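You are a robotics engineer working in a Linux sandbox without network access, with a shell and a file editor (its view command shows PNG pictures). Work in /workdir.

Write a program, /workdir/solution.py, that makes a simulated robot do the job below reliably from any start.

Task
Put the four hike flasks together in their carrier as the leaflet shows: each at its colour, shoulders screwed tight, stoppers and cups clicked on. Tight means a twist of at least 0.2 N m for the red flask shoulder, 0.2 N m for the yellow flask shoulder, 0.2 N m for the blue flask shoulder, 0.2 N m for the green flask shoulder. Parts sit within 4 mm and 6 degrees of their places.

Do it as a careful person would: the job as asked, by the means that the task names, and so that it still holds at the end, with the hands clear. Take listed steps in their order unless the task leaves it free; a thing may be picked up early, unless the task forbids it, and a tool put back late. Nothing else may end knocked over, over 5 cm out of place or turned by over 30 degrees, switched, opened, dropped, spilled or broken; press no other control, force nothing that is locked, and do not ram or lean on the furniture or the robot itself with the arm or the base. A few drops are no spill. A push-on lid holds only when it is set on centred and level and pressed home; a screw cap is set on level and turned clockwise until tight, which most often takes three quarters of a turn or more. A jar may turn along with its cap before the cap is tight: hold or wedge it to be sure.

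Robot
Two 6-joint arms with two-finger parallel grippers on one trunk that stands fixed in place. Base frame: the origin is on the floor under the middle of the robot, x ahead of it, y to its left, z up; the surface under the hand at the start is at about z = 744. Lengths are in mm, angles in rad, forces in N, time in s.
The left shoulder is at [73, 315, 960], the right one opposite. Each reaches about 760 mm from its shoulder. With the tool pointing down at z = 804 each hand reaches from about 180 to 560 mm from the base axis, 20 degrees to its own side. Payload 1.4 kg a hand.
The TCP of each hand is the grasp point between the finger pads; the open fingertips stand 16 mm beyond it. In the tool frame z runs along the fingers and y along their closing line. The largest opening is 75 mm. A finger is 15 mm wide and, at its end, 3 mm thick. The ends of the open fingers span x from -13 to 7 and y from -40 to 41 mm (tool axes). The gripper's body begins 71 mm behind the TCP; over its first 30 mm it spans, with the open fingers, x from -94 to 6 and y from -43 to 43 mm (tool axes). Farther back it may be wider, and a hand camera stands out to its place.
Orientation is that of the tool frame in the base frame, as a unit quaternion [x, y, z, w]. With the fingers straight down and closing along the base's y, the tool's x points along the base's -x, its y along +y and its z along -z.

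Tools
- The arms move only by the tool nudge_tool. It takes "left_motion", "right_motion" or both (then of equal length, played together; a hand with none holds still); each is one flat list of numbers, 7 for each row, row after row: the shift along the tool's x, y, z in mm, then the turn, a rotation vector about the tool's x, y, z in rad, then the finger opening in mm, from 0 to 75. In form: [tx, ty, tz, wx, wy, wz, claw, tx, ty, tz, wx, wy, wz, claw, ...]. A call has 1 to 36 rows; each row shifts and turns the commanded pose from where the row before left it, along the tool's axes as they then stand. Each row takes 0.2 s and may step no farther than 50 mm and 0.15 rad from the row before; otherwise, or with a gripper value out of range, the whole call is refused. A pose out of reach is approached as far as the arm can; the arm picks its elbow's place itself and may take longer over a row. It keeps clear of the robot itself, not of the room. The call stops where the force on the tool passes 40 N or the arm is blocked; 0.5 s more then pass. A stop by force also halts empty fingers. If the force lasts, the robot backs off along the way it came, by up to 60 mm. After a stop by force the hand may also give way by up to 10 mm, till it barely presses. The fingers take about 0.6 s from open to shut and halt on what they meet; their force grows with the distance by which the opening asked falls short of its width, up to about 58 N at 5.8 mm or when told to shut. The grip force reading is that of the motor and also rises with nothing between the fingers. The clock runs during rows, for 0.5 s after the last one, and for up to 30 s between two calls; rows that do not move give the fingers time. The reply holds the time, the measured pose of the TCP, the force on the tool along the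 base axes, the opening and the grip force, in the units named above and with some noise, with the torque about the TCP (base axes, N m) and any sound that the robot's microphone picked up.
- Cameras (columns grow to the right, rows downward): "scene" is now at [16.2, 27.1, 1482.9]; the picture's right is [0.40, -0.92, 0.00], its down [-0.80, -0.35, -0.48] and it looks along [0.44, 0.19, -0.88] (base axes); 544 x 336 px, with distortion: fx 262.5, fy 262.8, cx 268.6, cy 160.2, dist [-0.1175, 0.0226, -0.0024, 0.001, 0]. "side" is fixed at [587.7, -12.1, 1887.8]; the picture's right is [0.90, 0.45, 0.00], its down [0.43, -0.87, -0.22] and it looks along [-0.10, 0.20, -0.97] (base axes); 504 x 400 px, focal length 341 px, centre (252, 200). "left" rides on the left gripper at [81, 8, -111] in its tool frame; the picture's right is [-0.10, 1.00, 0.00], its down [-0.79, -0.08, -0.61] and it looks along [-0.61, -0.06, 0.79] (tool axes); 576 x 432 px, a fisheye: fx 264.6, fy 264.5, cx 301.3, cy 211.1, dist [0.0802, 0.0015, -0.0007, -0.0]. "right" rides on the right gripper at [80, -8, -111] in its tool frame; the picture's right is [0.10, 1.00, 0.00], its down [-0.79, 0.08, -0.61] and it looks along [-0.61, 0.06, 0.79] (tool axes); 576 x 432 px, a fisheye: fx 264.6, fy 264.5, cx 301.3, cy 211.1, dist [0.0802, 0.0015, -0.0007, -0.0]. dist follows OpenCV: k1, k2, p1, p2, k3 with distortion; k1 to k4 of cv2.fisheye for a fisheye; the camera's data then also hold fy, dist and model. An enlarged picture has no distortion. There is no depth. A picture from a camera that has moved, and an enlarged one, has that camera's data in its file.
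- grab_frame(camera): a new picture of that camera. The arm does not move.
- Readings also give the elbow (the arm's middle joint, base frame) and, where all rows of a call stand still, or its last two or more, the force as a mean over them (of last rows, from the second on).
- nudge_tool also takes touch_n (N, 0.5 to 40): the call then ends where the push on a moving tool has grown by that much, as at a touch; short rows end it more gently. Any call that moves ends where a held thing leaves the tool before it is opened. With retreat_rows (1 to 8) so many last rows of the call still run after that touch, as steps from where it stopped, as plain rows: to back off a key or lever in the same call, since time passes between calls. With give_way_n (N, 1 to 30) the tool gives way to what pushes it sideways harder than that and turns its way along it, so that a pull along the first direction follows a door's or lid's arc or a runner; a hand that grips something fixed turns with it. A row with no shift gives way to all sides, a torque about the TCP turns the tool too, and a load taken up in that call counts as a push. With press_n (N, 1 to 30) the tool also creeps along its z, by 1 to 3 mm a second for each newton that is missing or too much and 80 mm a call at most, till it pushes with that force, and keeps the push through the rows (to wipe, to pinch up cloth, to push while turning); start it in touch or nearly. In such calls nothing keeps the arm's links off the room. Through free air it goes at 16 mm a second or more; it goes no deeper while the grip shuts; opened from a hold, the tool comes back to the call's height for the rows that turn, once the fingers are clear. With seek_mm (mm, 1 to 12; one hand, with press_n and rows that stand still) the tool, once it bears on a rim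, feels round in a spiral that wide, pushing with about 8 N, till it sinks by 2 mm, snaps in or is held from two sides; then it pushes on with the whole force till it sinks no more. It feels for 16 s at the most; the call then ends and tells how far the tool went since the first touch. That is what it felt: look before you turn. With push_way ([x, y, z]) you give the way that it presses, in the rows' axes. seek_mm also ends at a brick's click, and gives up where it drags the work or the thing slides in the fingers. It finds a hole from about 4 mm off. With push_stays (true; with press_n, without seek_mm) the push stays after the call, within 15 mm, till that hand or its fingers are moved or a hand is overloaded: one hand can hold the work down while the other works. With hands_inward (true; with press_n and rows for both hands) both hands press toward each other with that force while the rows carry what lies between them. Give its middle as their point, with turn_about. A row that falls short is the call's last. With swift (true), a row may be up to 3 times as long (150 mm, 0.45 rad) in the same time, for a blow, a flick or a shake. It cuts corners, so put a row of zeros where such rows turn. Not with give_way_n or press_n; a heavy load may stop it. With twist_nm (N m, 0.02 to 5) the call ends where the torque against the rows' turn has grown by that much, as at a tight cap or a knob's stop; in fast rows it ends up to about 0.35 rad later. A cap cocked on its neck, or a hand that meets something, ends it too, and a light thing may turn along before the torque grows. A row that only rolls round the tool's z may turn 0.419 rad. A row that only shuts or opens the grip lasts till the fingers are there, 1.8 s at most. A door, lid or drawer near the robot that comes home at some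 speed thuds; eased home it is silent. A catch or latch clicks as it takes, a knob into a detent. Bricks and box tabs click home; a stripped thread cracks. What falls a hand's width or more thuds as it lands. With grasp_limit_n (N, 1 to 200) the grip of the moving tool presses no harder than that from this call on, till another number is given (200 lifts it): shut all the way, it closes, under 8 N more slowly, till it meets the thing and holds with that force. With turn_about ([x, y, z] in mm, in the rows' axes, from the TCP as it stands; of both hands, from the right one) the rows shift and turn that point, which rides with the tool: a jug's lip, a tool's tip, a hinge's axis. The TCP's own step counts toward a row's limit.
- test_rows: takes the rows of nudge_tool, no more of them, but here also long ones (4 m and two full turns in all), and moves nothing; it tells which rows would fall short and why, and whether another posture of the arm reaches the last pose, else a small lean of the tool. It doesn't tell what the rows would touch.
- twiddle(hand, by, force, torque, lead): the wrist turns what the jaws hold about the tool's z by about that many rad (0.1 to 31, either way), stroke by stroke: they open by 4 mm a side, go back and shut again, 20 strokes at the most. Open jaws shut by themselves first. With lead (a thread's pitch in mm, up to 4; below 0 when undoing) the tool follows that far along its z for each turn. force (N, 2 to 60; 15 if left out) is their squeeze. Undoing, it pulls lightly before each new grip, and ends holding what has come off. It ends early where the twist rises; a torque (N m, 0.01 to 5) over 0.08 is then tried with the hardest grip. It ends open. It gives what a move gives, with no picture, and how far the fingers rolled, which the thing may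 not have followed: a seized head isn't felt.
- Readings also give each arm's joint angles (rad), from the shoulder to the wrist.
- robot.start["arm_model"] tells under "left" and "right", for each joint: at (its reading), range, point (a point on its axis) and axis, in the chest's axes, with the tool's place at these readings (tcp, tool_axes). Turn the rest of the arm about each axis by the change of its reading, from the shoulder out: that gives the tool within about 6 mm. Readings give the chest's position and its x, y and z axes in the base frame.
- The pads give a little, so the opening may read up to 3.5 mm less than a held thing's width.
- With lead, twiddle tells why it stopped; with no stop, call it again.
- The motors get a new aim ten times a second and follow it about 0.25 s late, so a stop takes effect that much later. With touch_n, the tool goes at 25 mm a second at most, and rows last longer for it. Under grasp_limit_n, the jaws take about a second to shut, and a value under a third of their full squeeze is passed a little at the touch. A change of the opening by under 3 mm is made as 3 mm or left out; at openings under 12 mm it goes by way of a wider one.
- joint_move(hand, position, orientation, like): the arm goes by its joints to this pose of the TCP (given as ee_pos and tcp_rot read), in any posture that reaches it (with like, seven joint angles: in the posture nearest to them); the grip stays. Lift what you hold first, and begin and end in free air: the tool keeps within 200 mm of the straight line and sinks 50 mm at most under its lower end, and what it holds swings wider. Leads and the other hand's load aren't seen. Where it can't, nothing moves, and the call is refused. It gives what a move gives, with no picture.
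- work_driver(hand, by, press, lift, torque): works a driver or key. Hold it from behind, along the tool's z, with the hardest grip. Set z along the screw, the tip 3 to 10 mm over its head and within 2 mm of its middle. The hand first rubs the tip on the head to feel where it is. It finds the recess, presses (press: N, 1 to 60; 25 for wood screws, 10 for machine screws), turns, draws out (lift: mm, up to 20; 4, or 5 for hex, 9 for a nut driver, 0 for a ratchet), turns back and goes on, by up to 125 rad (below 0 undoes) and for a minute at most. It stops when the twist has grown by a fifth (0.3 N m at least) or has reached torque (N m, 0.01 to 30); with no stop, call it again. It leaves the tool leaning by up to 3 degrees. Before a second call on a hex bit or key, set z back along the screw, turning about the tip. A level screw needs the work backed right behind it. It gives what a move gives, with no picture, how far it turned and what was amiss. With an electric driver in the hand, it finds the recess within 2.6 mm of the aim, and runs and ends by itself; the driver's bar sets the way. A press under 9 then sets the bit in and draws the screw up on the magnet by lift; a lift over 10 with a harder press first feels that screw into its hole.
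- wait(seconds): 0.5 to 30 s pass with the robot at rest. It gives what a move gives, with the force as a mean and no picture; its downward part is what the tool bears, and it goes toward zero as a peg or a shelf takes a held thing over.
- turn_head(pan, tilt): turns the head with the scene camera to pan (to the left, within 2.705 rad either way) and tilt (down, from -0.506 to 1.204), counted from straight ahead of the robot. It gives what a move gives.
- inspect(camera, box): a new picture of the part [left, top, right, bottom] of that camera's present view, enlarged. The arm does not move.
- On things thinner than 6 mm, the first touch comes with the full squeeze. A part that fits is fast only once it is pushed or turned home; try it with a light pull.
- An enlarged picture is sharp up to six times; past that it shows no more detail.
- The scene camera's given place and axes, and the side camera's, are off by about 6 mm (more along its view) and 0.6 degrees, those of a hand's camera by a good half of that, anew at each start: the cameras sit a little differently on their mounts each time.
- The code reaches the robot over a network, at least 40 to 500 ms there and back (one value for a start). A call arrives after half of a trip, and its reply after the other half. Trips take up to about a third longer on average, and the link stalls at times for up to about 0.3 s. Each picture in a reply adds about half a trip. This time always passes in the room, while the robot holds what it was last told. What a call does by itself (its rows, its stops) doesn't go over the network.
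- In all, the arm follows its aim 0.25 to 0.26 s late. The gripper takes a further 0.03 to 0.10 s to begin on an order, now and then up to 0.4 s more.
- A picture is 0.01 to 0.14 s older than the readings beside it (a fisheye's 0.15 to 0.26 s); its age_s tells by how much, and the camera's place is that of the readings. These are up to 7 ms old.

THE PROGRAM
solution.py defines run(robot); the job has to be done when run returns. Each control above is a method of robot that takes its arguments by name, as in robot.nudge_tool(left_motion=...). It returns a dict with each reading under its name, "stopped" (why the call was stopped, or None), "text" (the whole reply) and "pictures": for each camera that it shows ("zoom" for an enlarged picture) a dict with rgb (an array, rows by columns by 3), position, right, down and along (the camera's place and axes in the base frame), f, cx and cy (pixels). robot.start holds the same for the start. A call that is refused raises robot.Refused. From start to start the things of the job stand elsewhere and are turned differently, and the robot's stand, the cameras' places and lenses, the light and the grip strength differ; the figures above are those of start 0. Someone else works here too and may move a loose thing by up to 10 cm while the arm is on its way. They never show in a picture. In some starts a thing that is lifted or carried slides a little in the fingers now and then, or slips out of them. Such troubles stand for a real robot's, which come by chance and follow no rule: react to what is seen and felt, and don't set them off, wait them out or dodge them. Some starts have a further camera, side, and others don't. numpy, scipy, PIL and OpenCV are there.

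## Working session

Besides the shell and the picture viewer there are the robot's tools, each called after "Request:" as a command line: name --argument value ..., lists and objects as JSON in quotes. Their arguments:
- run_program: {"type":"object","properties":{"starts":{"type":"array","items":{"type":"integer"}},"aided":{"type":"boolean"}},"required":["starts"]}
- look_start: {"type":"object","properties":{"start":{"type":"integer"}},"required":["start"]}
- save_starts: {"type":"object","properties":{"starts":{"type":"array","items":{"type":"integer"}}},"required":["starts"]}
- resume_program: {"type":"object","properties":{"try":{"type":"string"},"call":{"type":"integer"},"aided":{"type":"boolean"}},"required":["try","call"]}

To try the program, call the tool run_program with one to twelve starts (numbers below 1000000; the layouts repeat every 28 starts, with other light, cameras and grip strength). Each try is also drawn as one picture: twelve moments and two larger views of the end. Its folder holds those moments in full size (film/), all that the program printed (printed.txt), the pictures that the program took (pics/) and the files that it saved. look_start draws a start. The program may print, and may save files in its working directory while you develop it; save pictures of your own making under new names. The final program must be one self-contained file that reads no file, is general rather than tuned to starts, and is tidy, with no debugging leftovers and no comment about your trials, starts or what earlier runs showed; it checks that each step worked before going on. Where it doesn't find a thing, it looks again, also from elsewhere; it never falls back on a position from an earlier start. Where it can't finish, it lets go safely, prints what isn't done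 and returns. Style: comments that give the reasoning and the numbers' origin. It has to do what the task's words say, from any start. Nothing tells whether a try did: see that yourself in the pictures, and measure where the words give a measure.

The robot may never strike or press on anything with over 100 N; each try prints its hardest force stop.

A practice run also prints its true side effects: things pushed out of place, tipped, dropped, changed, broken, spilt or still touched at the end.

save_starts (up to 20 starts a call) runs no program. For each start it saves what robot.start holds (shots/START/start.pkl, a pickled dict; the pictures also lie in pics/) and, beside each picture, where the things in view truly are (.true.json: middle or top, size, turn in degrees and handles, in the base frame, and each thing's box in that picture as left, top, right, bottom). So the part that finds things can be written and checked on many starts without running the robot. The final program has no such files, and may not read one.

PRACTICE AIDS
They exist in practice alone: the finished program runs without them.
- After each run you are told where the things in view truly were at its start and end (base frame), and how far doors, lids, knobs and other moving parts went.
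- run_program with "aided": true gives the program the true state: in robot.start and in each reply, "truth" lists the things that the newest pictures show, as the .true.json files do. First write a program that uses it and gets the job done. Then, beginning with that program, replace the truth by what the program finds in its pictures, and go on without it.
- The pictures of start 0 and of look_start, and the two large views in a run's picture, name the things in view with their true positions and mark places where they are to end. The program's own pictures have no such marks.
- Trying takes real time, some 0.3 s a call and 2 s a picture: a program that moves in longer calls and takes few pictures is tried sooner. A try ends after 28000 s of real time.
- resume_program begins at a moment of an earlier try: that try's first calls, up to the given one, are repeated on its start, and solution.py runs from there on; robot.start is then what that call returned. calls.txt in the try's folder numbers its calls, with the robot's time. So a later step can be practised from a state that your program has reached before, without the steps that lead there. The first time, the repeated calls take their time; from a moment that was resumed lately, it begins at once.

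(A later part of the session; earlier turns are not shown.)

```bash
cd /workdir; cat src/d_world.py
```

```text
# ---------------------------------------------------------------------------- what is where

# Standard deviations of a pose: three shifts and three turns in its parent's axes.
FIXED = np.zeros(6)
HEAD_MOUNT = np.array([6, 6, 10, 0.012, 0.012, 0.012])      # as the robot's data sheet says
HAND_MOUNT = np.array([4, 4, 4, 0.008, 0.008, 0.008])
BETWEEN_VIEWS = np.array([1.5, 1.5, 1, 0.005, 0.005, 0.01])  # how far two kept views disagree
RESTING = np.array([12, 12, 1, 0, 0, 0.2])                  # a fallen part, on the table,
LEANING = np.array([15, 15, 15, 0.2, 0.2, 0.15])            # against other things
IN_MOUTH = np.array([3, 3, 8, 0.1, 0.1, 0])                 # or in a flask
# How far each joint truly is from its reading: by an offset that stays all through a job,
# and by a play that changes with posture and load. Measured with the hand cameras.
JOINT_OFFSETS = np.array([0.012, 0.012, 0.035, 0.035, 0.03, 0.035])
JOINT_PLAY = np.array([0.002, 0.002, 0.003, 0.004, 0.004, 0.005])


class Body:
    """Something with a pose on a parent body. Six entries of the filter's state correct it."""

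    def __init__(self, world, entries=6):
        self.world, self.entries = world, world.new_entries(entries)
        self.parent, self.local, self.pivot = None, np.eye(4), np.zeros(3)

    def attach(self, parent, pose, doubt, middle=np.zeros(3)):
        """Put the body at this pose of the base frame, to ride on the parent from now on."""
        self.parent = parent
        self.local = inverse(parent.pose()) @ pose if parent else pose
        self.pivot = carry(self.local, middle)
        self.world.reset(self.entries, doubt)

    def rides_on(self, other):
        return self is other or bool(self.parent) and self.parent.rides_on(other)

    def doubt(self, more):
        self.world.covariance[self.entries, self.entries] += np.square(more)

    def pose(self):
        own = twist(self.world.state[self.entries], self.pivot) @ self.local
        return self.parent.pose() @ own if self.parent else own

    def columns(self, pivot):
        """How the body shifts and turns with each entry of the state."""
        columns = np.zeros((6, len(self.world.state)))
        above = np.eye(4)
        if self.parent:
            columns, above = self.parent.columns(pivot), self.parent.pose()
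        centre = carry(above, self.pivot + self.world.state[self.entries[:3]])
        columns[:3, self.entries[:3]] = above[:3, :3]
        columns[:, self.entries[3:]] = twist_columns(above[:3, :3].T, centre, pivot)
        return columns


class Thing(Body):
    """A part, the carrier or the leaflet. It has no parent while its place is unknown."""

    def __init__(self, world, kind, colour=None):
        super().__init__(world)
        self.kind, self.colour, self.shape = kind, colour, SHAPES[kind]

    def __str__(self):
        return f"{self.colour} {self.kind}" if self.colour in COLOURS else self.kind

    def put(self, parent, pose, doubt):
        self.attach(parent, pose, doubt, self.shape.middle)

    def loosen(self, shift):
        """The thing may have slid and turned on its support by about this much."""
        self.doubt(np.array([1, 1, 0, 0, 0, 1 / self.shape.reach]) * shift)

    def middle(self):
        return carry(self.pose(), self.shape.middle)

    def spine(self, pose):
        """Points along a part's axis, were it at this pose."""
        return carry(pose, np.outer(np.linspace(10, self.shape.height - 10, 5), UP))

    def distance(self, points):
        return self.shape.distance(carry(inverse(self.pose()), points))


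class Hand(Body):
    """Where a tool truly is: at the joint readings plus each joint's offset and play, and
    shifted as a whole."""

    def __init__(self, world, side):
        super().__init__(world, 15)
        self.side, self.camera = side, Body(world)
        self.q, self.width = np.zeros(6), 75.0
        self.snags = []  # the poses at which something has gone wrong
        self.gripper = Thing(world, "gripper")
        self.gripper.put(self, self.pose(), FIXED)
        # In the middle of the work space the readings are right but for some millimetres,
        # so there the shift makes up for what the offsets do.
        root = np.diag([*JOINT_OFFSETS, *JOINT_PLAY, 5, 5, 5])
        middle = np.array([0, 0.3, 1.6, 1.2, 0, 0])
        root[12:, :6] = -jacobian(side, middle, forward(side, middle)[0][:3, 3])[:3] * JOINT_OFFSETS
        world.covariance[np.ix_(self.entries, self.entries)] = root @ root.T

    def read(self, q, width):
        """Take new readings. The farther the arm has gone, the less is left of its old play."""
        keep = np.exp(-abs(q - self.q).sum() / 0.3)
        play, covariance = self.entries[6:12], self.world.covariance
        self.world.state[play] *= keep
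        covariance[play] *= keep
        covariance[:, play] *= keep
        covariance[play, play] += (1 - keep ** 2) * JOINT_PLAY ** 2
        self.q, self.width = q, width

    def error(self):
        return self.world.state[self.entries[:12]].reshape(2, 6).sum(axis=0)

    def shift(self):
        return self.world.state[self.entries[12:]]

    def pose(self):
        return self.pose_at(self.q)

    def pose_at(self, q):
        return shifted(forward(self.side, q + self.error())[0], self.shift())

    def joints_for(self, pose):
        """The readings at which the tool is truly at this pose, and their room to the limits."""
        q, room = backward(self.side, shifted(pose, -self.shift()))
        q = q - self.error()
        return q, min(room, (q - JOINT_MIN).min(), (JOINT_MAX - q).min())

    def columns(self, pivot):
        columns = np.zeros((6, len(self.world.state)))
        joints = jacobian(self.side, self.q + self.error(), pivot - self.shift())
        columns[:, self.entries] = np.hstack([joints, joints, np.eye(6, 3)])
        return columns

    def solids(self):
        pose = self.pose()
        fingers = [(shape, pose @ frame(place=(0, sign * self.width / 2, 0)))
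                   for sign, shape in FINGERS.items()]
        return fingers + [(self.gripper.shape, pose)]


class View:
    """A picture that is kept, as a camera that stays where it was, with the hands as they were."""

    def __init__(self, picture, camera):
        self.picture = Picture(picture.data, picture.cast)  # without its maps, which are bulky
        self.eye = camera.pose()
        self.hands = [solid for hand in camera.world.hands.values() for solid in hand.solids()]

    def pose(self):
        return self.eye

    def columns(self, pivot):
        return 0

    def solids(self):
        return self.hands


class World:
    """A Kalman filter over the poses of all things and the errors of arms and cameras."""

    def __init__(self):
        self.state, self.covariance = np.zeros(0), np.zeros((0, 0))
        self.random = np.random.default_rng(0)
        self.table, self.head = Body(self), Body(self)
        self.table.attach(None, frame(place=742 * UP), [0, 0, 8, 0, 0, 0])
        self.hands = {side: Hand(self, side) for side in ARM_BASE}
        self.carrier, self.leaflet = Thing(self, "carrier"), Thing(self, "leaflet")
        self.parts = [Thing(self, kind, "grey" if kind in ("liner", "stopper") else colour)
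                      for kind in ("case", "liner", "shoulder", "stopper", "cup")
                      for colour in COLOURS]

    def new_entries(self, count):
        self.state = np.pad(self.state, (0, count))
        self.covariance = np.pad(self.covariance, (0, count))
        return np.arange(len(self.state) - count, len(self.state))

    def reset(self, entries, doubt):
        self.state[entries] = self.covariance[entries] = self.covariance[:, entries] = 0
        self.covariance[entries, entries] = np.square(doubt)

    def known(self):
        return [thing for thing in (self.carrier, self.leaflet, *self.parts) if thing.parent]

    def blockers(self, camera, but):
        """All that may stand in the camera's way, as shapes with their poses."""
        found = [(thing.shape, thing.pose()) for thing in self.known() if thing is not but]
        for hand in [camera] if isinstance(camera, View) else self.hands.values():
            found += hand.solids() if but.kind != "gripper" else []
        return found + [(PLATE, np.eye(4))]

    def match(self, picture, camera, thing, roam=True):
        return Match(picture, camera, thing, self.blockers(camera, thing), roam)

    def room(self, points, but=None):
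        """How far each point is from the nearest known thing."""
        distances = [thing.distance(points) for thing in self.known() if not thing.rides_on(but)]
        return np.min(distances + [np.full(points.shape[:-1], np.inf)], axis=0)

    def scan(self, picture, camera, thing, stances, cells):
        """Poses on the table at which the picture looks most like the thing, best first.

        The outline is worked out once for each cell of the table and slid about in it."""
        blockers, eye, shape = self.blockers(camera, thing), camera.pose(), thing.shape
        places = np.c_[cells, np.full(len(cells), self.table.pose()[2, 3])]
        found = []
        for place, seen in zip(places, carry(inverse(eye), places + shape.middle)):
            if seen[2] < 30 or not picture.inside(picture.pixels(seen), -20):
                continue
            count = int(np.clip(CELL * picture.f / np.linalg.norm(seen) / 2.5, 8, 40))
            slides = ((np.arange(count) + 0.5) / count - 0.5) * CELL
            motions = np.array(box(slides, slides, *[[0]] * 4))
            for stance in stances:
                outline = Outline(picture, eye, shape, shifted(stance, place), blockers, 7)
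                if outline.share < 0.4:
                    continue
                colour = outline.colour_scores(motions, thing.colour)
                likely, colour = motions[colour > 0.35], colour[colour > 0.35]
                if len(likely):
                    scores = outline.edge_scores(likely, 2) * np.minimum(colour / 0.8, 1)
                    found.append((scores.max() * outline.share ** 0.3,
                                  shifted(outline.pose, likely[scores.argmax(), :3])))
        return [pose for score, pose in sorted(found, key=lambda f: -f[0])[:60] if score > 0.2]

    def search(self, picture, camera, things, stances, cells):
        """Find these like things in the picture, among the cells of the table."""
        poses = self.scan(picture, camera, things[0], stances, cells)
        for thing in things:
            def fitted(pose):
                thing.put(self.table, pose, [50, 50, 0, 0, 0, 0.3])
                return self.match(picture, camera, thing, roam=False)
            free = [pose for pose in poses if self.room(carry(pose, thing.shape.middle), thing) > 9]
            match = fitted(max(free[:8], key=lambda pose: fitted(pose).rank)) if free else None
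            if match and match.good:
                match.accept()
            else:
                thing.parent = None

    def fit_views(self, part, views):
        """Fit the part to one view after the other. Gives how much they speak for it."""
        evidence = 0
        for view in views:
            part.doubt(BETWEEN_VIEWS)
            match = self.match(view.picture, view, part)
            evidence += match.evidence
            if match.good:
                match.accept()
            elif evidence < -0.1:
                break
        return evidence

    def has_room(self, part):
        """Whether the part stays out of the table, the leaflet and the other parts."""
        pose = part.pose()
        return pose[2, 3] - part.shape.extent(-pose[2, :3]) > self.table.pose()[2, 3] - 8 and all(
            other.distance(part.spine(pose)).min() > part.shape.radius / 2
            for other in self.known() if other not in (part, self.carrier))

    def judge(self, part, guesses, views, least):
        """Put the part by the one of these guesses (pose and doubt) that the views bear out best,
        if with at least this evidence. That a part leans on something is less likely than that
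        it rests on the table, and such a fit has more freedom, so it counts less."""
        state, covariance, most = self.state, self.covariance, least
        best = state, covariance, None, part.local, part.pivot
        for pose, doubt in guesses:
            self.state, self.covariance = state.copy(), covariance.copy()
            part.put(self.table, pose, doubt)
            evidence = self.fit_views(part, views) * (0.8 if doubt is LEANING else 1)
            if evidence > most and (doubt is IN_MOUTH or self.has_room(part)):
                most = evidence
                best = self.state, self.covariance, self.table, part.local, part.pivot
        self.state, self.covariance, part.parent, part.local, part.pivot = best


CELL = 50.0
ALL_CELLS = np.array(box(np.arange(150, 901, CELL), np.arange(-450, 901, CELL)))
WORK_MIDDLE = np.array([525.0, 225.0])


def cells_around(place, radius):
    """The cells that cover the work area within this radius of a place."""
    return ALL_CELLS[np.linalg.norm(ALL_CELLS - place[:2], axis=1) < radius + CELL * 0.7]


class Match:
    """A thing's outline fitted to a picture: an iterated update of the filter, which takes
    effect only when it is accepted. With roam, the thing may be anywhere within its doubt."""

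    def __init__(self, picture, camera, thing, blockers, roam):
        self.picture, self.camera, self.thing, self.blockers = picture, camera, thing, blockers
        self.world, self.roam = thing.world, roam
        self.before = self.state = self.world.state
        self.flaw = np.zeros(6)  # the part of the thing's motion that is put down to errors
        self.score = self.rank = self.evidence = 0.0
        self.good = False
        self.visible = self.redraw()
        plain = self.outline.share > 0.7 and self.outline.scale * thing.shape.width > 9
        if self.visible and (not roam or self.capture()):
            self.fit()
        self.gone = plain and self.score < 0.3  # it should be in plain sight, and is not
        self.world.state = self.before

    def relative(self, thing, pivot):
        return thing.columns(pivot) - self.camera.columns(pivot)

    def redraw(self):
        """Draw the outline at the present guess. False if too little of it is in sight."""
        self.world.state, thing = self.state, self.thing
        pose = twist(self.flaw, thing.middle()) @ thing.pose()
        outline = Outline(self.picture, self.camera.pose(), thing.shape, pose, self.blockers)
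        # Blur and lens shift an edge by some 0.4 px, the shapes are off by some 0.15 mm.
        # That also errs the thing's size, and so its distance, and its turn.
        error = np.hypot(0.4 / outline.scale, 0.15)
        depth = np.r_[outline.pivot - outline.eye, 0, 0, 0] * error / thing.shape.width
        turn = 2 * error / thing.shape.reach
        self.noise = np.diag([error ** 2] * 3 + [turn ** 2] * 3) + np.outer(depth, depth)
        columns = self.relative(thing, outline.pivot)
        self.outline, self.gain = outline, self.world.covariance @ columns.T
        self.spread = columns @ self.gain + self.noise
        self.moved = columns @ (self.state - self.before) + self.flaw
        return len(outline.pixels) >= (12 if outline.share > 0.25 else 50)

    def move_to(self, motion):
        weights = np.linalg.solve(self.spread, motion)
        self.state, self.flaw = self.before + self.gain @ weights, self.noise @ weights
        return self.redraw()

    def capture(self):
        """Get near the right edges: try many likely poses, then more around the best ones."""
        values, vectors = np.linalg.eigh(self.spread - self.noise)
        root = vectors * np.sqrt(np.maximum(values, 0))
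        blur = np.sqrt(np.mean(np.sum((self.outline.motion @ root) ** 2, axis=(1, 2))) / 2)
        width, best, random = 1.5, np.zeros((1, 6)), self.world.random
        while blur * width > 0.7:
            tries = best[random.integers(len(best), size=3000)]
            tries = np.vstack([best, tries + width * random.normal(size=tries.shape)])
            motions, slack = tries @ root.T - self.moved, 5 if blur * width > 15 else 2
            scores = (self.outline.edge_scores(motions, slack)
                      + 0.3 * self.outline.colour_scores(motions, self.thing.colour))
            if self.thing is self.world.carrier and blur * width > 6 * self.outline.scale:
                scores += 3 * self.company_scores(motions, slack)
            best = tries[np.argsort(0.002 * (tries ** 2).sum(axis=1) - scores)[:20]]
            if not self.move_to(root @ best[0]):
                return False
            width /= 2.5
        return True

    def company_scores(self, motions, slack):
        """While the camera's own pose is in doubt, all other things in view help to find it."""
        scores = [np.zeros(len(motions))]
        for other in self.world.known():
            outline = Outline(self.picture, self.camera.pose(), other.shape, other.pose(), (), 8)
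            if outline.share > 0.5:
                along = self.relative(other, outline.pivot) @ self.gain @ np.linalg.inv(self.spread)
                scores.append(outline.edge_scores(motions @ along.T, slack))
        return np.mean(scores, axis=0)

    def fit(self):
        """Draw each outline point to the likeliest edge across it, in ever narrower bands."""
        for reach in (4, 3, 2, 2):
            outline = self.outline
            grain = max(1.0, 0.35 * outline.scale)  # in a close view, 0.35 mm count as a pixel
            offsets, strengths = self.picture.edges_across(outline.pixels, outline.normals,
                                                           int(reach * grain) + 2)
            rows = np.einsum("pd,pdk->pk", outline.normals, outline.motion)
            step, each = np.zeros(6), np.arange(len(rows))
            for narrow in (0.6, 0.5, 0.4):
                miss = offsets - (rows @ step)[:, None]
                likely = strengths ** 2 * np.exp(-0.5 * (miss / (narrow * reach * grain)) ** 2)
                chosen = each, likely.argmax(axis=1)
                trust = likely[chosen] / (likely[chosen] + 0.08)
                # Neighbouring points share their errors, so they count as 60 at the most.
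                weighted = rows.T * trust * min(1, 60 / len(rows)) / (0.2 * reach * grain) ** 2
                self.information = weighted @ rows
                pull = weighted @ offsets[chosen] + self.information @ self.moved
                step = self.spread @ self.blend() @ pull - self.moved
            if not self.move_to(self.moved + step):
                return
        support = np.mean((abs(miss[chosen]) < 1.2 * grain) & (trust > 0.2))
        tint = self.outline.colour_scores(np.zeros((1, 6)), self.thing.colour)[0]
        if any(part.parent is self.thing is self.world.carrier for part in self.world.parts):
            tint = max(tint, 0.6)  # the cases in it may hide or shade all its labels
        surprise = np.sqrt(self.moved @ np.linalg.solve(self.spread, self.moved))
        # A thing that is only followed need not prove its colours, as the hand may shade it.
        self.score = support * min(tint / 0.7 + 0.35 * self.roam, 1)
        self.rank = support * tint * self.outline.share ** 0.5  # to choose between places
        self.evidence = (support * min(tint / 0.7, 1) - 0.5) * self.outline.length
        self.good = self.score > 0.5 and surprise < 6

    def blend(self):
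        return np.linalg.inv(np.eye(6) + self.information @ self.spread)

    def accept(self):
        less = self.gain @ self.blend() @ self.information @ self.gain.T
        self.world.state = self.state
        self.world.covariance = self.world.covariance - (less + less.T) / 2
```

```bash
cd /workdir; cat src/c_vision.py; cat dev/hooks.py; cat dev/build.sh; cat dev/load.py
```

```text
# ---------------------------------------------------------------------------- pictures

DIRECTIONS = 12   # edge directions that are told apart in a search
HALF_EDGE = 0.03  # the contrast per pixel that counts as half an edge (an 8 % step)
HUES = {"red": (357, 15), "yellow": (49, 16), "blue": (219, 20), "green": (133, 32)}  # degrees


def sample(image, pixels):
    pixels = pixels.astype(np.float32)
    return cv2.remap(image, pixels[..., 0], pixels[..., 1], cv2.INTER_LINEAR)


def contrast(slopes, light):
    """Slopes of brightness and of two colour differences, relative to the light that is there:
    so an edge is as strong in shade as in sun. The 14 keeps the grain of dark parts down."""
    return slopes / (light + 14) @ np.float32([[1 / 3] * 3, [0.6, -0.6, 0], [0.3, 0.3, -0.6]]).T


def stitch(tiles):
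    """One picture from enlargements of one camera; they differ only in scale and centre."""
    f = np.median([tile["f"] for tile in tiles])
    ends = np.array([(np.array([(0, 0), tile["rgb"].shape[1::-1]]) - (tile["cx"], tile["cy"]))
                     * f / tile["f"] for tile in tiles])
    low = ends.min(axis=(0, 1))
    width, height = (ends.max(axis=(0, 1)) - low).astype(int)
    rgb = np.zeros((height, width, 3), np.uint8)
    for tile, (start, _) in zip(tiles, ends):
        scale = f / tile["f"]
        warp = np.c_[scale * np.eye(2), start - low + (scale - 1) / 2]
        cv2.warpAffine(tile["rgb"], warp, (width, height), rgb, cv2.INTER_CUBIC,
                       cv2.BORDER_TRANSPARENT)
    return dict(tiles[0], rgb=rgb, f=f, cx=-low[0], cy=-low[1])


def light_colour(rgb):
    """Most of any whole view is the grey table, so its median is the colour of the light."""
    lit = cv2.blur(rgb, (3, 3))[::4, ::4].reshape(-1, 3).astype(np.float32)
    lit = lit[lit.sum(axis=1) > 150]
    return np.median(lit / lit.mean(axis=1)[:, None], axis=0) if len(lit) else 1


class Picture:
    """A picture with its lens. Its edges and colours are worked out when they are first needed."""

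    def __init__(self, data, cast=None):
        self.data, self.rgb, self.f, self.maps = data, data["rgb"], data["f"], {}
        self.size = np.array(self.rgb.shape[1::-1])
        self.cast = light_colour(self.rgb) if cast is None else cast
        axes = np.column_stack([data["right"], data["down"], data["along"]])
        self.pose_read = frame(Rotation.from_matrix(axes).as_matrix(), data["position"])

    def smooth(self):
        return cv2.GaussianBlur(self.rgb.astype(np.float32), (0, 0), 0.9)

    def slopes(self):
        return [cv2.Scharr(self.smooth, -1, dx, 1 - dx) / 32 for dx in (1, 0)]

    def pixels(self, points):
        """Where points in camera axes lie in the array."""
        x, y, z = np.moveaxis(points, -1, 0)
        k = self.data.get("dist", np.zeros(5))
        if self.data.get("model") == "fisheye":
            out = np.hypot(x, y) + 1e-9
            angle = np.arctan2(out, z)
            gain = angle * np.polyval([*k[3::-1], 1], angle ** 2) / out
            u, v = x * gain, y * gain
        else:
            u, v = x / np.maximum(z, 1), y / np.maximum(z, 1)
        return np.stack([self.f * u + self.data["cx"],
                         self.data.get("fy", self.f) * v + self.data["cy"]], axis=-1) - 0.5

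    def inside(self, pixels, margin=3):
        inside = ((pixels > margin) & (pixels < self.size - 1 - margin)).all(axis=-1)
        if self.data.get("model") == "fisheye":  # its corners are black, from 1.23 f outward
            out = np.linalg.norm(pixels - (self.data["cx"], self.data["cy"]), axis=-1)
            inside &= out < 1.23 * self.f - margin
        return inside

    def look_up(self, maps, layer, pixels):
        """The maps' values at the nearest pixels, from 0 to 1; outside the picture 0.2."""
        u, v = np.moveaxis((pixels + 0.5).astype(np.int32), -1, 0)
        inside = (u >= 0) & (u < self.size[0]) & (v >= 0) & (v < self.size[1])
        return np.where(inside, maps[layer, v * inside, u * inside], 51) / np.float32(255)

    def edge_maps(self, slack):
        """For each direction, how clear an edge there is within slack pixels of each pixel."""
        if "ridges" not in self.maps:
            gx, gy = [contrast(slope, self.smooth) for slope in self.slopes]
            xx, xy, yy = [cv2.blur(np.einsum("ijk,ijk->ij", a, b), (3, 3))
                          for a, b in ((gx, gx), (gx, gy), (gy, gy))]
            edge, angle = np.sqrt(np.hypot(xx - yy, 2 * xy)), np.arctan2(2 * xy, xx - yy) / 2
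            # Only an edge's crest counts, or strong edges would match from far off.
            here = np.dstack(np.meshgrid(*map(np.arange, self.size.astype(np.float32))))
            across = np.dstack([np.cos(angle), np.sin(angle)])
            crest = edge >= np.maximum(sample(edge, here + across), sample(edge, here - across))
            edge = 255 * crest * edge ** 2 / (edge ** 2 + (0.6 * HALF_EDGE) ** 2)
            layer = angle * (DIRECTIONS / np.pi)
            self.maps["ridges"] = [
                (edge * np.clip(1.7 - abs((layer - k + 6) % DIRECTIONS - 6), 0, 1)).astype(np.uint8)
                for k in range(DIRECTIONS)]
        if slack not in self.maps:
            disc = cv2.getStructuringElement(cv2.MORPH_ELLIPSE, (2 * slack + 1,) * 2)
            self.maps[slack] = np.array([cv2.blur(cv2.dilate(ridges, disc), (slack | 1,) * 2)
                                         for ridges in self.maps["ridges"]])
        return self.maps[slack]

    def colour_map(self, colour):
        """How well each pixel shows the colour."""
        if "hsv" not in self.maps:
            self.maps["hsv"] = cv2.cvtColor((self.smooth + 3) / self.cast, cv2.COLOR_RGB2HSV)
        if colour not in self.maps:
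            hue, saturation, value = cv2.split(self.maps["hsv"])
            match = 1 - np.clip((saturation - 0.18) / 0.13, 0, 1)
            if colour in HUES:
                middle, spread = HUES[colour]
                off = abs((hue - middle + 180) % 360 - 180) / spread
                match = (1 - match) * np.clip(3 - 2 * off, 0, 1)
            elif colour != "grey":
                light = value / cv2.blur(value, (int(0.12 * self.f),) * 2)
                match = (match * np.clip((light - 0.9) / 0.12, 0, 1) if colour == "white"
                         else np.clip((1 - light) / 0.25, 0, 1))
            self.maps[colour] = (255 * match).astype(np.uint8)[None]
        return self.maps[colour]

    def edges_across(self, pixels, normals, reach):
        """The edges on a short line across each outline point: offsets and strengths."""
        steps = np.arange(-reach - 1, reach + 2)
        tangents = normals[:, ::-1] * (-1, 1)
        line = pixels[:, None] + steps[:, None] * normals[:, None]
        slopes = np.array([np.mean([sample(slope, line + side * tangents[:, None])
                                    for side in (-1.5, 0, 1.5)], axis=0) for slope in self.slopes])
        across, along = [np.einsum("dpsc,pd->psc", slopes, way) for way in (normals, tangents)]
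        # The plain slope tells where an edge is; its contrast would peak on the dark side.
        slope = np.linalg.norm(across, axis=2)
        before, here, after = slope[:, :-2], slope[:, 1:-1], slope[:, 2:]
        peak = (here > before) & (here >= after)
        across, along = np.linalg.norm(contrast([across, along], sample(self.smooth, line)), axis=3)
        edge = np.maximum(across - 2 * along - 0.003, 0)[:, 1:-1] * peak
        vertex = 0.5 * (after - before) / np.maximum(2 * here - after - before, 1e-6)
        return steps[1:-1] + vertex * peak, edge / (edge + HALF_EDGE)


class Outline:
    """What a shape should look like in a picture, and how that changes as the shape moves."""

    def __init__(self, picture, camera, shape, pose, blockers=(), spacing=5):
        self.picture, self.to_camera, self.eye = picture, inverse(camera), camera[:3, 3]
        self.shape, self.pose, self.pivot = shape, pose, carry(pose, shape.middle)
        self.blockers = [b for b in blockers if self.may_hide(*b)]
        self.scale = picture.f / np.linalg.norm(self.eye - self.pivot)  # pixels per mm
        own_eye = carry(inverse(pose), self.eye)
        step = np.clip(spacing / self.scale, shape.reach / 30, shape.reach / 5)
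        points, tangents = shape.contour(own_eye, step)
        free = ~shape.hides(points, own_eye)
        points, tangents = carry(pose, points[free]), tangents[free] @ pose[:3, :3].T
        shown = self.shown(points)
        self.share = shown.mean() if len(shown) else 0.0
        self.length = shown.sum() * step / (5.5 * shape.reach)  # about 1 for a whole silhouette
        self.points = points[shown]
        self.pixels, self.motion = self.place(self.points)
        along = unit(np.einsum("pdk,pk->pd", self.motion[..., :3], tangents[shown]))
        self.normals = along[:, ::-1] * (1, -1)

    def may_hide(self, shape, pose):
        sight, other = self.pivot - self.eye, carry(pose, shape.middle) - self.eye
        nearest = sight * np.clip(other @ sight / (sight @ sight), 0, 1)
        return np.linalg.norm(other - nearest) < shape.reach + self.shape.reach

    def project(self, points):
        return self.picture.pixels(carry(self.to_camera, points))

    def shown(self, points):
        shown = self.picture.inside(self.project(points))
        for shape, pose in self.blockers if shown.any() else ():
            # Parts in a stack are equally wide, and must not hide each other's sides.
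            back = np.diag([1 + 0.6 / shape.width] * 2 + [1, 1]) @ inverse(pose)
            shown &= ~shape.hides(carry(back, points), carry(back, self.eye))
        return shown

    def place(self, points):
        """The points' pixels, and their change with a shift and turn of the shape: n x 2 x 6."""
        pixels = self.project(points)
        shift = np.stack([self.project(points + 0.1 * e) - pixels for e in np.eye(3)], -1) * 10
        return pixels, np.dstack([shift, np.cross((points - self.pivot)[:, None], shift)])

    def edge_scores(self, motions, slack):
        """The mean edge strength along the outline after each of these small motions."""
        layer = np.round(bearing(self.normals.T) / np.pi * DIRECTIONS).astype(int) % DIRECTIONS
        pixels = self.pixels + np.moveaxis(self.motion @ motions.T, 2, 0)
        return self.picture.look_up(self.picture.edge_maps(slack), layer, pixels).mean(axis=1)

    def colour_scores(self, motions, colour):
        """The share of the shape that shows the right colour after each of these motions."""
        patches = self.shape.patches(carry(inverse(self.pose), self.eye), colour)
        scores = []
        for name, points in patches.items():
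            points = carry(self.pose, points)
            pixels, motion = self.place(points[self.shown(points)])
            if len(pixels) > 2:
                pixels = pixels + np.moveaxis(motion @ motions.T, 2, 0)
                tints = self.picture.look_up(self.picture.colour_map(name), 0, pixels)
                scores.append(tints.mean(axis=1))
        return np.mean(scores, axis=0) if scores else np.full(len(motions), 0.5 if patches else 1)




# ===== dev hooks
import pickle,time,builtins,os
np.set_printoptions(precision=1,suppress=True,linewidth=200)
_F=open('log.txt','w'); _S=dict(job=None,truth=None,n=0,pic=0,mishaps=0,t0=time.time(),last={}); _SNAP=[]
def _log(*a):
    r=_S['job'].rig.reply if _S['job'] else {'t':0}
    builtins.print('%d/%.0f'%(_S['n'],r['t']),*a,file=_F,flush=True)
def print(*a):
    _log(*a)
    if str(a[0]).startswith('Mishap'):
        _S['mishaps']+=1
        if _S['mishaps']>MAXMIS: raise SystemError('too many mishaps')
def _true(th):
    c=[t for t in _S['truth'] or [] if t['name'].endswith(th.kind) and (th.colour not in COLOURS or t['name'].startswith(th.colour))]
    if not c: return None
    t=min(c,key=lambda t:np.linalg.norm(t['centre']-th.middle()))
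    return t if th.kind!='stopper' or np.linalg.norm(t['centre']-th.middle())<25 else None
def _err(th):
    t=_true(th)
    return '%s est%s %s tilt %.1f'%(th,th.middle().round(),'err%s'%(th.middle()-t['centre']) if t else '',np.degrees(np.arccos(min(1,th.pose()[2,2]))))+('/%s'%t['tilt'] if t else '')
def _wrap(cls,name,before=None,after=None):
    f=getattr(cls,name)
    def g(*a,**k):
        if before: before(*a,**k)
        r=f(*a,**k)
        if after: after(r,*a,**k)
        return r
    setattr(cls,name,g)
def _call(r,rig,control,**k):
    _S['n']+=1
    if time.time()-_S['t0']>MAXREAL: raise SystemError('too long')
    if r.get('truth'):
        _S['truth']=r['truth']; busy=_S.get('part')
        for i,t in enumerate(r['truth']):
            key=(i,t['name']); o=_S['last'].get(key)
            if o is not None and np.linalg.norm(np.subtract(o,t['centre']))>4 and not (busy and t['name'].endswith(busy.kind) and (busy.colour=='grey' or t['name'].startswith(busy.colour)) and isinstance(busy.parent,Hand)): _log('  TRUE MOVE',key,o,'->',t['centre'],t['tilt'])
            _S['last'][key]=t['centre']
    x=[l for l in r['text'].split('\n') if l and not l.startswith(tuple(a+b for a in('left_','right_') for b in('ee_pos','tcp_rot','wrist_force','torque','width','grip_force','joint','elbow'))+('chest','head','t:','left joints','right joints','left_mean','right_mean'))]
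    if x and control not in('grab_frame','inspect','wait') and not all('mean' in l or 'so far' in l for l in x): _log('  TEXT',control,x,*([r[a+'_wrist_force'] for a in('left','right')] if r.get('stopped') else []))
_wrap(Rig,'call',after=_call)
_wrap(Job,'__init__',after=lambda r,j,*a:_S.update(job=j))
def _review(M,sight,pic,cam):
    im=pic.rgb[...,::-1].copy(); w=sight.world
    for th,m in M.items():
        o=m.outline
        if m.visible and len(o.pixels):
            for u,v in o.pixels: im[int(round(v)),int(round(u))]=(255,255,255) if m.good else (0,255,255)
            cv2.putText(im,'%.0f'%(100*m.score),tuple(o.pixels.mean(0).astype(int)),0,.35,(255,255,0),1)
    cv2.putText(im,str(_S['n']),(4,14),0,.5,(255,255,255),1); cv2.imwrite('v%04d.jpg'%_S['n'],im,[1,90])
    _SNAP.append(dict(n=_S['n'],cam=cam.pose(),data={k:v for k,v in pic.data.items() if k!='rgb'},table=w.table.pose()[2,3],things=[(t.pose(),type(t.parent).__name__) for t in [w.carrier,w.leaflet]+w.parts],hands={s:(h.q,h.error(),h.shift(),h.width) for s,h in w.hands.items()},truth=_S['truth'],side=cam.parent and cam.parent.side))
    _log('  look %d/%d'%(sum(m.good for m in M.values()),sum(m.visible for m in M.values())),*['%s:%.2f%s'%(t,m.score,'GONE'*int(m.gone)) for t,m in M.items() if m.gone or isinstance(t.parent,Hand)],*[_err(t) for t in M if t is _S.get('part')])
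_wrap(Sight,'review',after=_review)
def _move(j,m,f): _S['part']=m.part; _S['flask']=f; _log('MOVE',m.part,'->',f.colour if m.final else m.place[:3,3],m.arm.side,'tilt %.1f cost %.1f'%(np.arccos(-m.tool[2,2]),m.cost),'real %.0f'%(time.time()-_S['t0']))
def _rel(part,f):
    t=_true(part); c=_true(f.carrier)
    if not t or not c: return ''
    w=np.array(c['centre'])-20*UP+about(2,np.radians(c['yaw']))@WELLS[f.colour]
    if f.parts: w[:2]=_true(f.parts[0])['centre'][:2]
    return 'TRUE rel well %s tilt %s'%(np.array(t['centre'])-part.shape.middle-w,t['tilt'])
_wrap(Job,'carry_out',before=_move,after=lambda r,j,m,f:_log('DONE',m.part,_rel(m.part,f) if m.final else _err(m.part)))
_wrap(Job,'close_on',after=lambda r,j,a,p:_log('  closed',a.hand.width,'pad in part',carry(inverse(p.pose())@a.hand.pose(),PAD),_err(p)))
_wrap(Job,'line_up',after=lambda r,j,a,p,*k:_log('  lined',p.kind,_rel(p,_S['flask'])))
_wrap(Job,'insert',after=lambda r,j,a,p,f:_log('  inserted',np.round(f.miss(p),1),_rel(p,f)))
_wrap(Arm,'settle',before=lambda *a:_S.update(n0=_S['n']),after=lambda r,a,p,*k:_log('  settle x%d'%(_S['n']-_S['n0']),a.hand.pose()[:3,3]-p[:3,3],(a.sag*1e3).round()))
_wrap(Arm,'push',after=lambda r,a,f,*k,**kk:k or _log('  push',f,np.round(_S['flask'].miss(_S['part']),1),_rel(_S['part'],_S['flask'])))
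def _tw(r,j,a,*k):
    j.sight.picture(a.side); T={t['name']:t for t in _S['truth']}; c=_S['flask'].colour
    if c+' flask shoulder' in T:
        x,y,z=T[c+' flask shoulder'],T[c+' flask case'],T['flask carrier']; _log('   rel',(x['yaw']-y['yaw'])%360,'case',y['yaw'],y['tilt'],'carrier',z['centre'],z['yaw'],z['tilt'],j.rig.reply[a.side+'_wrist_force'],j.rig.reply[a.side+'_torque'])
def _acc(m):
    if isinstance(m.thing.parent,Hand) and m.thing.kind!='gripper' and m.spread[3:,3:].trace()>.008: _log('  SLID',m.thing,np.round(m.moved[:3],1),np.degrees(m.moved[3:]),round(m.score,2))
_wrap(Match,'accept',before=_acc)
_EV=[]
_wrap(World,'fit_views',after=lambda e,w,p,v:_EV.append((round(e,2),round(np.degrees(np.arccos(np.clip(p.pose()[2,2],-1,1)))),p.pose()[:3,2])))
def _judge(r,w,p,g,v,l):
    A=sorted(_EV,key=lambda a:-a[0]); A=[a for k,a in enumerate(A) if all(a[2]@b[2]<.95 for b in A[:k])][:3]; _EV.clear()
    if 1: _log('  FREE',len(g),len(v),_err(p) if p.parent else '%s not found'%p,*['%s/%s'%a[:2] for a in A] if p.parent else '')
    if g and g[-1][1] is RESTING:
        pickle.dump(dict(snap=_SNAP[-1],part=w.parts.index(p),guesses=g,views=[(x.picture.data,x.picture.cast,x.eye,[P for _,P in x.hands]) for x in v]),open('close%04d.pkl'%_S['n'],'wb'))
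_wrap(World,'judge',after=_judge)
def only(*cs): _wrap(Job,'__init__',after=lambda r,j,*a:setattr(j,'flasks',[f for f in j.flasks if f.colour in cs]))
def _bodies(j):
    w=j.world; return [w.table,w.head,w.carrier,w.leaflet]+w.parts+[b for h in w.hands.values() for b in(h,h.camera,h.gripper)]
def _save(j,*a):
    B=_bodies(j); ix=lambda b:B.index(b) if b else None
    pickle.dump(dict(n=_S['n'],x=j.world.state,P=j.world.covariance,B=[(ix(b.parent),b.local,b.pivot) for b in B],F=[[ix(p) for p in f.parts] for f in j.flasks],A=[(a.aim,a.opening,a.parked,a.sag) for a in j.rig.arms],C=[ix(c) for c in j.sight.calibrated],E=j.table_edges),open('state%04d.pkl'%_S['n'],'wb'))
def _load(j):
    d=pickle.load(open(RESUME,'rb')); B=_bodies(j); j.world.state,j.world.covariance=d['x'],d['P']; _S['n']=d['n']
    for b,(p,l,v) in zip(B,d['B']): b.parent,b.local,b.pivot=(None if p is None else B[p]),l,v
    for f,p in zip(j.flasks,d['F']): f.parts=[B[i] for i in p]
    for a,v in zip(j.rig.arms,d['A']): a.aim,a.opening,a.parked,a.sag=v
    j.sight.calibrated={B[i] for i in d['C']}; j.table_edges=d['E']
_wrap(Job,'choose',before=_save)
RESUME=None; _survey=Job.survey
Job.survey=lambda j,e:_load(j) if RESUME else _survey(j,e)
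def upto(kind):
    def b(j,k,e):
        if list(STEPS).index(k)>list(STEPS).index(kind): raise SystemError('enough')
    _wrap(Job,'fit_one',before=b)
def drops(**chance):
    "dev only: open the fingers in mid-travel"
    seen=set(); rnd=[]
    def arm_it(j,arm,part,flask,place,final):
        if not rnd: rnd.append(np.random.default_rng(int(abs(sum(j.rig.robot.start['left_ee_pos'])+7*sum(j.rig.robot.start['right_ee_pos']))*10)+SEED))
        if part not in seen:
            seen.add(part)
            if rnd[0].random()<chance.get(part.kind,0): _S['drop']=(arm.side+'_motion',rnd[0].uniform(.15,.6))
    _wrap(Job,'carry_to',before=arm_it)
    f=Rig.call
    def call(rig,control,**k):
        d=_S.get('drop')
        if d and d[0] in k:
            _S['drop']=None; R=np.reshape(k[d[0]],(-1,7)); n=int(len(R)*d[1]); R=R[:n+2]; R[n:,6]=75; k[d[0]]=R.ravel().tolist()
            r=f(rig,control,**k); _log('  FORCED DROP',_S['part'],_S['part'].middle()); return dict(r,stopped='dropped it')
        return f(rig,control,**k)
    Rig.call=call
def neighbours():
    "dev only: plan as if the other wells were filled"
    def a(r,room,hand,*k):
        p=_S.get('part')
        if _S['job'] and _S['job'].flasks[0].due() in('shoulder','stopper','cup'):
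            for c in COLOURS:
                if c not in [f.colour for f in _S['job'].flasks]:
                    for kind in('case','shoulder'): room.solids.append((SHAPES[kind],inverse(Flask(hand.world,c).place(STEPS[kind].seat))))
    _wrap(Room,'__init__',after=a)
_follow=Arm.follow
def _fol(a,path,speed=.9,force=0):
    q0=a.hand.q; P0=a.hand.pose()
    try: _follow(a,path,speed,force)
    finally:
        if force>10:
            r=a.rig.reply
            with np.printoptions(precision=2): _log('  HARD',force,'q0',q0,'goal',path[-1]-q0,'went',a.hand.q-q0,'lead',force*a.give(path[-1]),'pad',carry(a.hand.pose(),PAD)-carry(P0,PAD),'turn',rotation_vector(a.hand.pose()[:3,:3]@P0[:3,:3].T),r[a.side+'_wrist_force'],r[a.side+'_torque'])
Arm.follow=_fol
SEED=0; MAXREAL=2200
_run=run
def run(robot):
    try: _run(robot)
    except SystemError as e: builtins.print(e)
    finally:
        pickle.dump(_SNAP,open('snap.pkl','wb')); j=_S['job']
        builtins.print([len(f.parts) for f in j.flasks],'mishaps',_S['mishaps'],'real %.0f'%(time.time()-_S['t0']),'cpu %.0f'%time.process_time(),'MB',__import__('resource').getrusage(0).ru_maxrss//1024,os.environ.get('OMP_NUM_THREADS'),os.environ.get('OPENBLAS_NUM_THREADS'),cv2.getNumThreads())
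#!/bin/bash
# build.sh N : dev build that aborts after N mishaps;  build.sh final
cd /workdir; cat src/*.py > solution.py
if [ "$1" != final ]; then cat dev/hooks.py >> solution.py; echo "MAXMIS=$1" >> solution.py; echo "$2" >> solution.py; fi
python -m py_compile solution.py && wc -l solution.py; rm -rf __pycache__
import glob,pickle,time,sys,os
os.environ.setdefault('OMP_NUM_THREADS','1'); os.environ.setdefault('OPENBLAS_NUM_THREADS','1')
for _f in sorted(glob.glob('/workdir/src/*.py')): exec(compile(open(_f).read(),_f,'exec'))
np.set_printoptions(precision=2,suppress=True,linewidth=170); cv2.setNumThreads(1)
def paint(pic,outs,s=1,labels=None):
    im=cv2.resize(pic.rgb[...,::-1],None,fx=s,fy=s,interpolation=cv2.INTER_CUBIC)
    for k,o in enumerate(outs):
        for u,v in (o.pixels+.5)*s-.5: cv2.circle(im,(int(round(u)),int(round(v))),1,(255,0,255),-1)
        if labels and len(o.pixels): cv2.putText(im,labels[k],tuple((o.pixels.mean(0)*s).astype(int)),0,.45,(255,255,0),1)
    return im
def grid(ims,n):
    h=max(i.shape[0] for i in ims); w=max(i.shape[1] for i in ims); ims=[np.pad(i,((0,h-i.shape[0]),(0,w-i.shape[1]),(0,0))) for i in ims]
    while len(ims)%n: ims.append(0*ims[0])
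    return np.vstack([np.hstack(ims[i:i+n]) for i in range(0,len(ims),n)])
def true_of(T,th):
    c=[t for t in T if t['name'].endswith(th.kind) and (th.colour not in COLOURS or t['name'].startswith(th.colour))]
    return min(c,key=lambda t:np.linalg.norm(t['centre']-th.middle())) if c else None
def replay(run,n):
    """world, picture and camera of the look at call n"""
    from PIL import Image
    W=World(); TH=[W.carrier,W.leaflet]+W.parts
    S=[s for s in pickle.load(open(run+'/snap.pkl','rb')) if s['side']]
    P=sorted([p for p in glob.glob(run+'/pics/*.png') if ('left' in p or 'right' in p) and not os.path.basename(p).startswith('000')],key=lambda p:(int(os.path.basename(p).split('_')[0]),p))
    s,p=next((s,p) for s,p in zip(S,P[-len(S):]) if s['n']==n)
    for side,(q,e,sh,w) in s['hands'].items():
        h=W.hands[side]; h.q=q; h.width=w; W.state[h.entries]=np.r_[e,np.zeros(6),sh]
    W.covariance*=1e-4; W.table.attach(None,frame(place=s['table']*UP),FIXED); h=W.hands[s['side']]
    for th,(pose,par) in zip(TH,s['things']):
        if par!='NoneType': th.put({'Hand':h,'Thing':W.carrier}.get(par,W.table),pose,np.r_[1,1,.3,.003,.003,.003])
    h.camera.attach(h,s['cam'],FIXED)
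    return W,Picture(dict(s['data'],rgb=np.array(Image.open(p).convert('RGB')))),h.camera,s
def load_pic(run,n,name):
    import json
    from PIL import Image
    d=json.load(open('%s/pics/%03d_%s.json'%(run,n,name))); d['rgb']=np.array(Image.open('%s/pics/%03d_%s.png'%(run,n,name)).convert('RGB')); return d
def snaps(run): return pickle.load(open(run+'/snap.pkl','rb'))
def world_of(s,P=(1,1,.3,.003,.003,.003)):
    W=World(); TH=[W.carrier,W.leaflet]+W.parts; set_hands(W,s)
    W.covariance*=1e-4; W.table.attach(None,frame(place=s['table']*UP),FIXED)
    for th,(pose,par) in zip(TH,s['things']):
        if par not in('NoneType','Hand'): th.put({'Thing':W.carrier}.get(par,W.table),pose,np.array(P))
    return W
def set_hands(W,s):
    for side,(q,e,sh,w) in s['hands'].items():
        h=W.hands[side]; h.q=q; h.width=w; W.state[h.entries]=np.r_[e,np.zeros(6),sh]
def view_of(W,run,s):
    set_hands(W,s)
    if s['side']:
        h=W.hands[s['side']]; h.camera.attach(h,s['cam'],np.r_[.5,.5,.5,.002,.002,.002]); return Picture(dict(s['data'],rgb=load_pic(run,pic_no(run,s),s['side'])['rgb'])),h.camera
    N=pic_no(run,s); W.head.attach(None,s['cam'],np.r_[.5,.5,.5,.0005,.0005,.0005]); return Picture(stitch([load_pic(run,k,'zoom') for k in N])),W.head
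def pic_no(run,s):
    S=[x['n'] for x in snaps(run) if x['side']==s['side']]; i=S.index(s['n'])
    P=sorted(int(os.path.basename(p).split('_')[0]) for p in glob.glob(run+'/pics/*_%s.png'%(s['side'] or 'zoom'))); P=[p for p in P if p]
    return P[i] if s['side'] else P[9*i:9*i+9]
```

```bash
cd /workdir; awk '$2>370 && $2<925' runs/050_start22/calls.txt | awk '{printf "%s:%s:%s ", $1,$2,substr($4,1,4)}' | fold -w 200; echo; ls runs/050_start22/pics | grep png | awk '{printf "%s ", $1}' | sed 's/.png//g' | cut -c1-3000
```

```text
151:372.0:nudg 152:372.1:grab 153:377.2:nudg 154:378.7:nudg 155:380.4:nudg 156:383.1:nudg 157:383.2:grab 158:384.8:join 159:388.5:nudg 160:388.7:grab 161:392.5:nudg 162:396.0:nudg 163:398.7:nudg 164:4
02.2:nudg 165:402.5:grab 166:404.5:nudg 167:406.6:nudg 168:407.7:join 169:410.8:nudg 170:416.5:wait 171:417.4:join 172:419.5:nudg 173:421.8:nudg 174:422.8:join 175:429.4:nudg 176:430.6:turn 177:430.8:
insp 178:431.1:insp 179:431.3:insp 180:431.6:insp 181:431.9:insp 182:432.1:insp 183:432.4:insp 184:432.7:insp 185:433.0:insp 186:435.1:join 187:440.8:nudg 188:441.0:grab 189:442.4:join 190:446.7:nudg 
191:446.9:grab 192:448.3:join 193:451.8:nudg 194:452.0:grab 195:453.4:join 196:456.3:nudg 197:456.7:grab 198:458.1:join 199:461.4:nudg 200:461.6:grab 201:463.0:join 202:466.3:nudg 203:467.3:join 204:4
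74.8:nudg 205:475.0:grab 206:476.4:join 207:480.5:nudg 208:480.7:grab 209:482.2:join 210:485.1:nudg 211:485.3:grab 212:486.7:join 213:489.6:nudg 214:489.8:grab 215:491.1:join 216:494.2:nudg 217:494.4:
grab 218:495.9:join 219:499.9:nudg 220:500.1:grab 221:523.0:join 222:527.5:nudg 223:528.5:join 224:534.2:nudg 225:534.4:grab 226:535.0:insp 227:536.1:join 228:540.4:nudg 229:540.6:grab 230:541.3:insp 
231:542.3:join 232:545.9:nudg 233:546.0:grab 234:546.6:insp 235:547.7:join 236:550.5:nudg 237:550.7:grab 238:551.4:insp 239:552.5:join 240:555.8:nudg 241:555.9:grab 242:557.4:join 243:560.7:nudg 244:5
61.6:join 245:569.1:nudg 246:569.3:grab 247:570.0:insp 248:571.1:join 249:575.2:nudg 250:575.4:grab 251:576.0:insp 252:577.1:join 253:580.0:nudg 254:580.2:grab 255:580.9:insp 256:581.9:join 257:584.8:
nudg 258:585.0:grab 259:586.4:join 260:589.6:nudg 261:589.9:grab 262:590.5:insp 263:591.5:join 264:595.7:nudg 265:595.9:grab 266:596.4:insp 267:627.4:join 268:631.9:nudg 269:632.8:join 270:638.5:nudg 
271:638.7:grab 272:639.5:insp 273:640.5:join 274:644.8:nudg 275:645.0:grab 276:645.7:insp 277:646.7:join 278:650.2:nudg 279:650.4:grab 280:651.0:insp 281:652.0:join 282:654.9:nudg 283:655.1:grab 284:6
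55.8:insp 285:656.8:join 286:660.1:nudg 287:660.3:grab 288:661.8:join 289:665.1:nudg 290:666.1:join 291:673.6:nudg 292:673.8:grab 293:674.5:insp 294:675.5:join 295:679.6:nudg 296:679.8:grab 297:680.5:
insp 298:681.5:join 299:684.4:nudg 300:684.6:grab 301:685.3:insp 302:686.3:join 303:689.2:nudg 304:689.4:grab 305:690.8:join 306:694.1:nudg 307:694.3:grab 308:694.9:insp 309:696.0:join 310:700.1:nudg 
311:700.2:grab 312:725.3:join 313:728.4:nudg 314:728.6:grab 315:732.5:nudg 316:735.2:nudg 317:738.7:nudg 318:742.2:nudg 319:742.4:grab 320:746.4:nudg 321:748.1:nudg 322:750.2:nudg 323:751.4:join 324:7
59.4:nudg 325:759.6:grab 326:761.9:nudg 327:765.4:nudg 328:768.9:nudg 329:769.1:grab 330:774.2:nudg 331:775.7:nudg 332:777.4:nudg 333:780.1:nudg 334:780.3:grab 335:782.3:join 336:790.3:nudg 337:793.6:
nudg 338:794.6:join 339:799.3:nudg 340:799.5:grab 341:803.7:nudg 342:807.2:nudg 343:809.9:nudg 344:813.4:nudg 345:813.6:grab 346:815.7:nudg 347:817.8:nudg 348:818.9:join 349:826.9:nudg 350:829.0:nudg 
351:829.1:grab 352:829.9:grab 353:832.3:nudg 354:835.8:nudg 355:839.3:nudg 356:842.7:nudg 357:842.9:grab 358:847.0:nudg 359:850.5:nudg 360:854.0:nudg 361:854.2:grab 362:858.2:nudg 363:858.4:grab 364:8
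64.4:nudg 365:868.3:nudg 366:873.4:nudg 367:877.3:nudg 368:878.8:nudg 369:880.5:nudg 370:883.2:nudg 371:883.4:grab 372:885.9:join 373:892.4:nudg 374:893.3:join 375:901.2:nudg 376:904.9:nudg 377:905.1:
grab 378:909.0:nudg 379:912.6:nudg 380:914.9:nudg 381:918.4:nudg 382:918.5:grab 383:920.8:nudg 384:922.9:nudg 385:923.9:join 
000_left 000_right 000_scene 000_side 008_zoom 009_zoom 010_zoom 011_zoom 012_zoom 013_zoom 014_zoom 015_zoom 016_zoom 021_right 025_right 029_right 032_right 036_right 043_left 047_left 050_left 054_left 058_left 062_left 066_left 071_left 077_left 078_left 083_left 092_left 096_left 1002_left 1011_left 1014_left 1017_left 101_left 1021_left 1024_left 1029_left 1033_left 1035_left 1037_left 1042_left 1044_left 1049_left 1051_left 1054_left 1060_left 1062_left 1069_left 1073_left 1075_left 1077_left 107_left 1082_left 1089_zoom 108_left 1090_zoom 1091_zoom 1092_zoom 1093_zoom 1094_zoom 1095_zoom 1096_zoom 1097_zoom 1101_left 1106_left 1111_left 1114_left 1118_left 1122_left 1125_left 1127_left 112_left 1132_left 1134_left 1136_left 1141_left 1144_left 1146_left 1151_left 1153_left 1158_left 1160_left 1167_left 1171_left 1174_left 1179_left 1186_zoom 1187_zoom 1188_zoom 1189_zoom 1190_zoom 1191_zoom 1192_zoom 1193_zoom 1194_zoom 121_left 124_left 130_left 136_left 137_left 143_left 148_left 150_left 164_left 168_left 172_left 178_left 182_left 185_left 190_left 193_left 199_left 212_zoom 213_zoom 214_zoom 215_zoom 216_zoom 217_zoom 218_zoom 219_zoom 220_zoom 224_right 227_right 230_right 233_right 236_right 242_left 245_left 248_left 251_left 255_left 258_left 264_right 265_zoom 268_right 269_zoom 272_right 273_zoom 276_right 278_zoom 281_right 286_left 287_zoom 290_left 291_zoom 295_left 296_zoom 299_left 302_left 303_zoom 306_left 307_zoom 313_right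 314_zoom 317_right 318_zoom 321_right 322_zoom 325_right 326_zoom 329_right 335_left 336_zoom 339_left 340_zoom 343_left 344_zoom 347_left 350_left 351_zoom 355_left 358_left 364_left 370_left 374_left 380_left 386_right 391_right 398_right 399_right 404_right 408_right 410_right 419_right 425_left 430_left 436_left 439_left 442_left 447_left 450_left 452_left 459_left 461_left 463_left 468_left 470_left 473_left 476_left 482_left 489_left 494_left 497_left 502_left 504_left 516_left 520_left 524_left 526_left 531_left 538_zoom 539_zoom 540_zoom 541_zoom 542_zoom 543_zoom 544_zoom 545_zoom 546_zoom 550_left 556_left 561_left 564_left 567_left 571_left 574_left 576_left 581_left 585_left 587_left 589_left 595_left 601_left 605_left 611_left 614_left 616_left 618_left 623_left 626_left 633_left 636_left 642_left 647_left 654_zoom 655_zoom 656_zoom 657_zoom 658_zoom 659_zoom 660_zoom 661_zoom 662_zoom 666_left 671_left 676_left 680_left 683_left 687_left 689_left 694_left 696_left 701_left 703_left 705_left 710_left 712_left 715_left 720_left 722_left 729_left 733_left 735_left 740_left 747_zoom 748_zoom 749_zoom 750_zoom 751_zoom 752_zoom 753_zoom 754_zoom 755_zoom 760_left 768_left 773_left 776_left 779_left 784_left 786_left 792_left 799_left 801_left 807_left 812_left 816_left 818_left 823_left 827_left 834_left 841_left 848_left 861_left 865_left 871_left 873_left 879_left 886_zoom 887_zoom 888_zoom 889_zoom 890_zoom 891_zoom 892_zoom 893_zoom 894_zoom 898_left 903_left 909_left 912_left 915_left 9
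```

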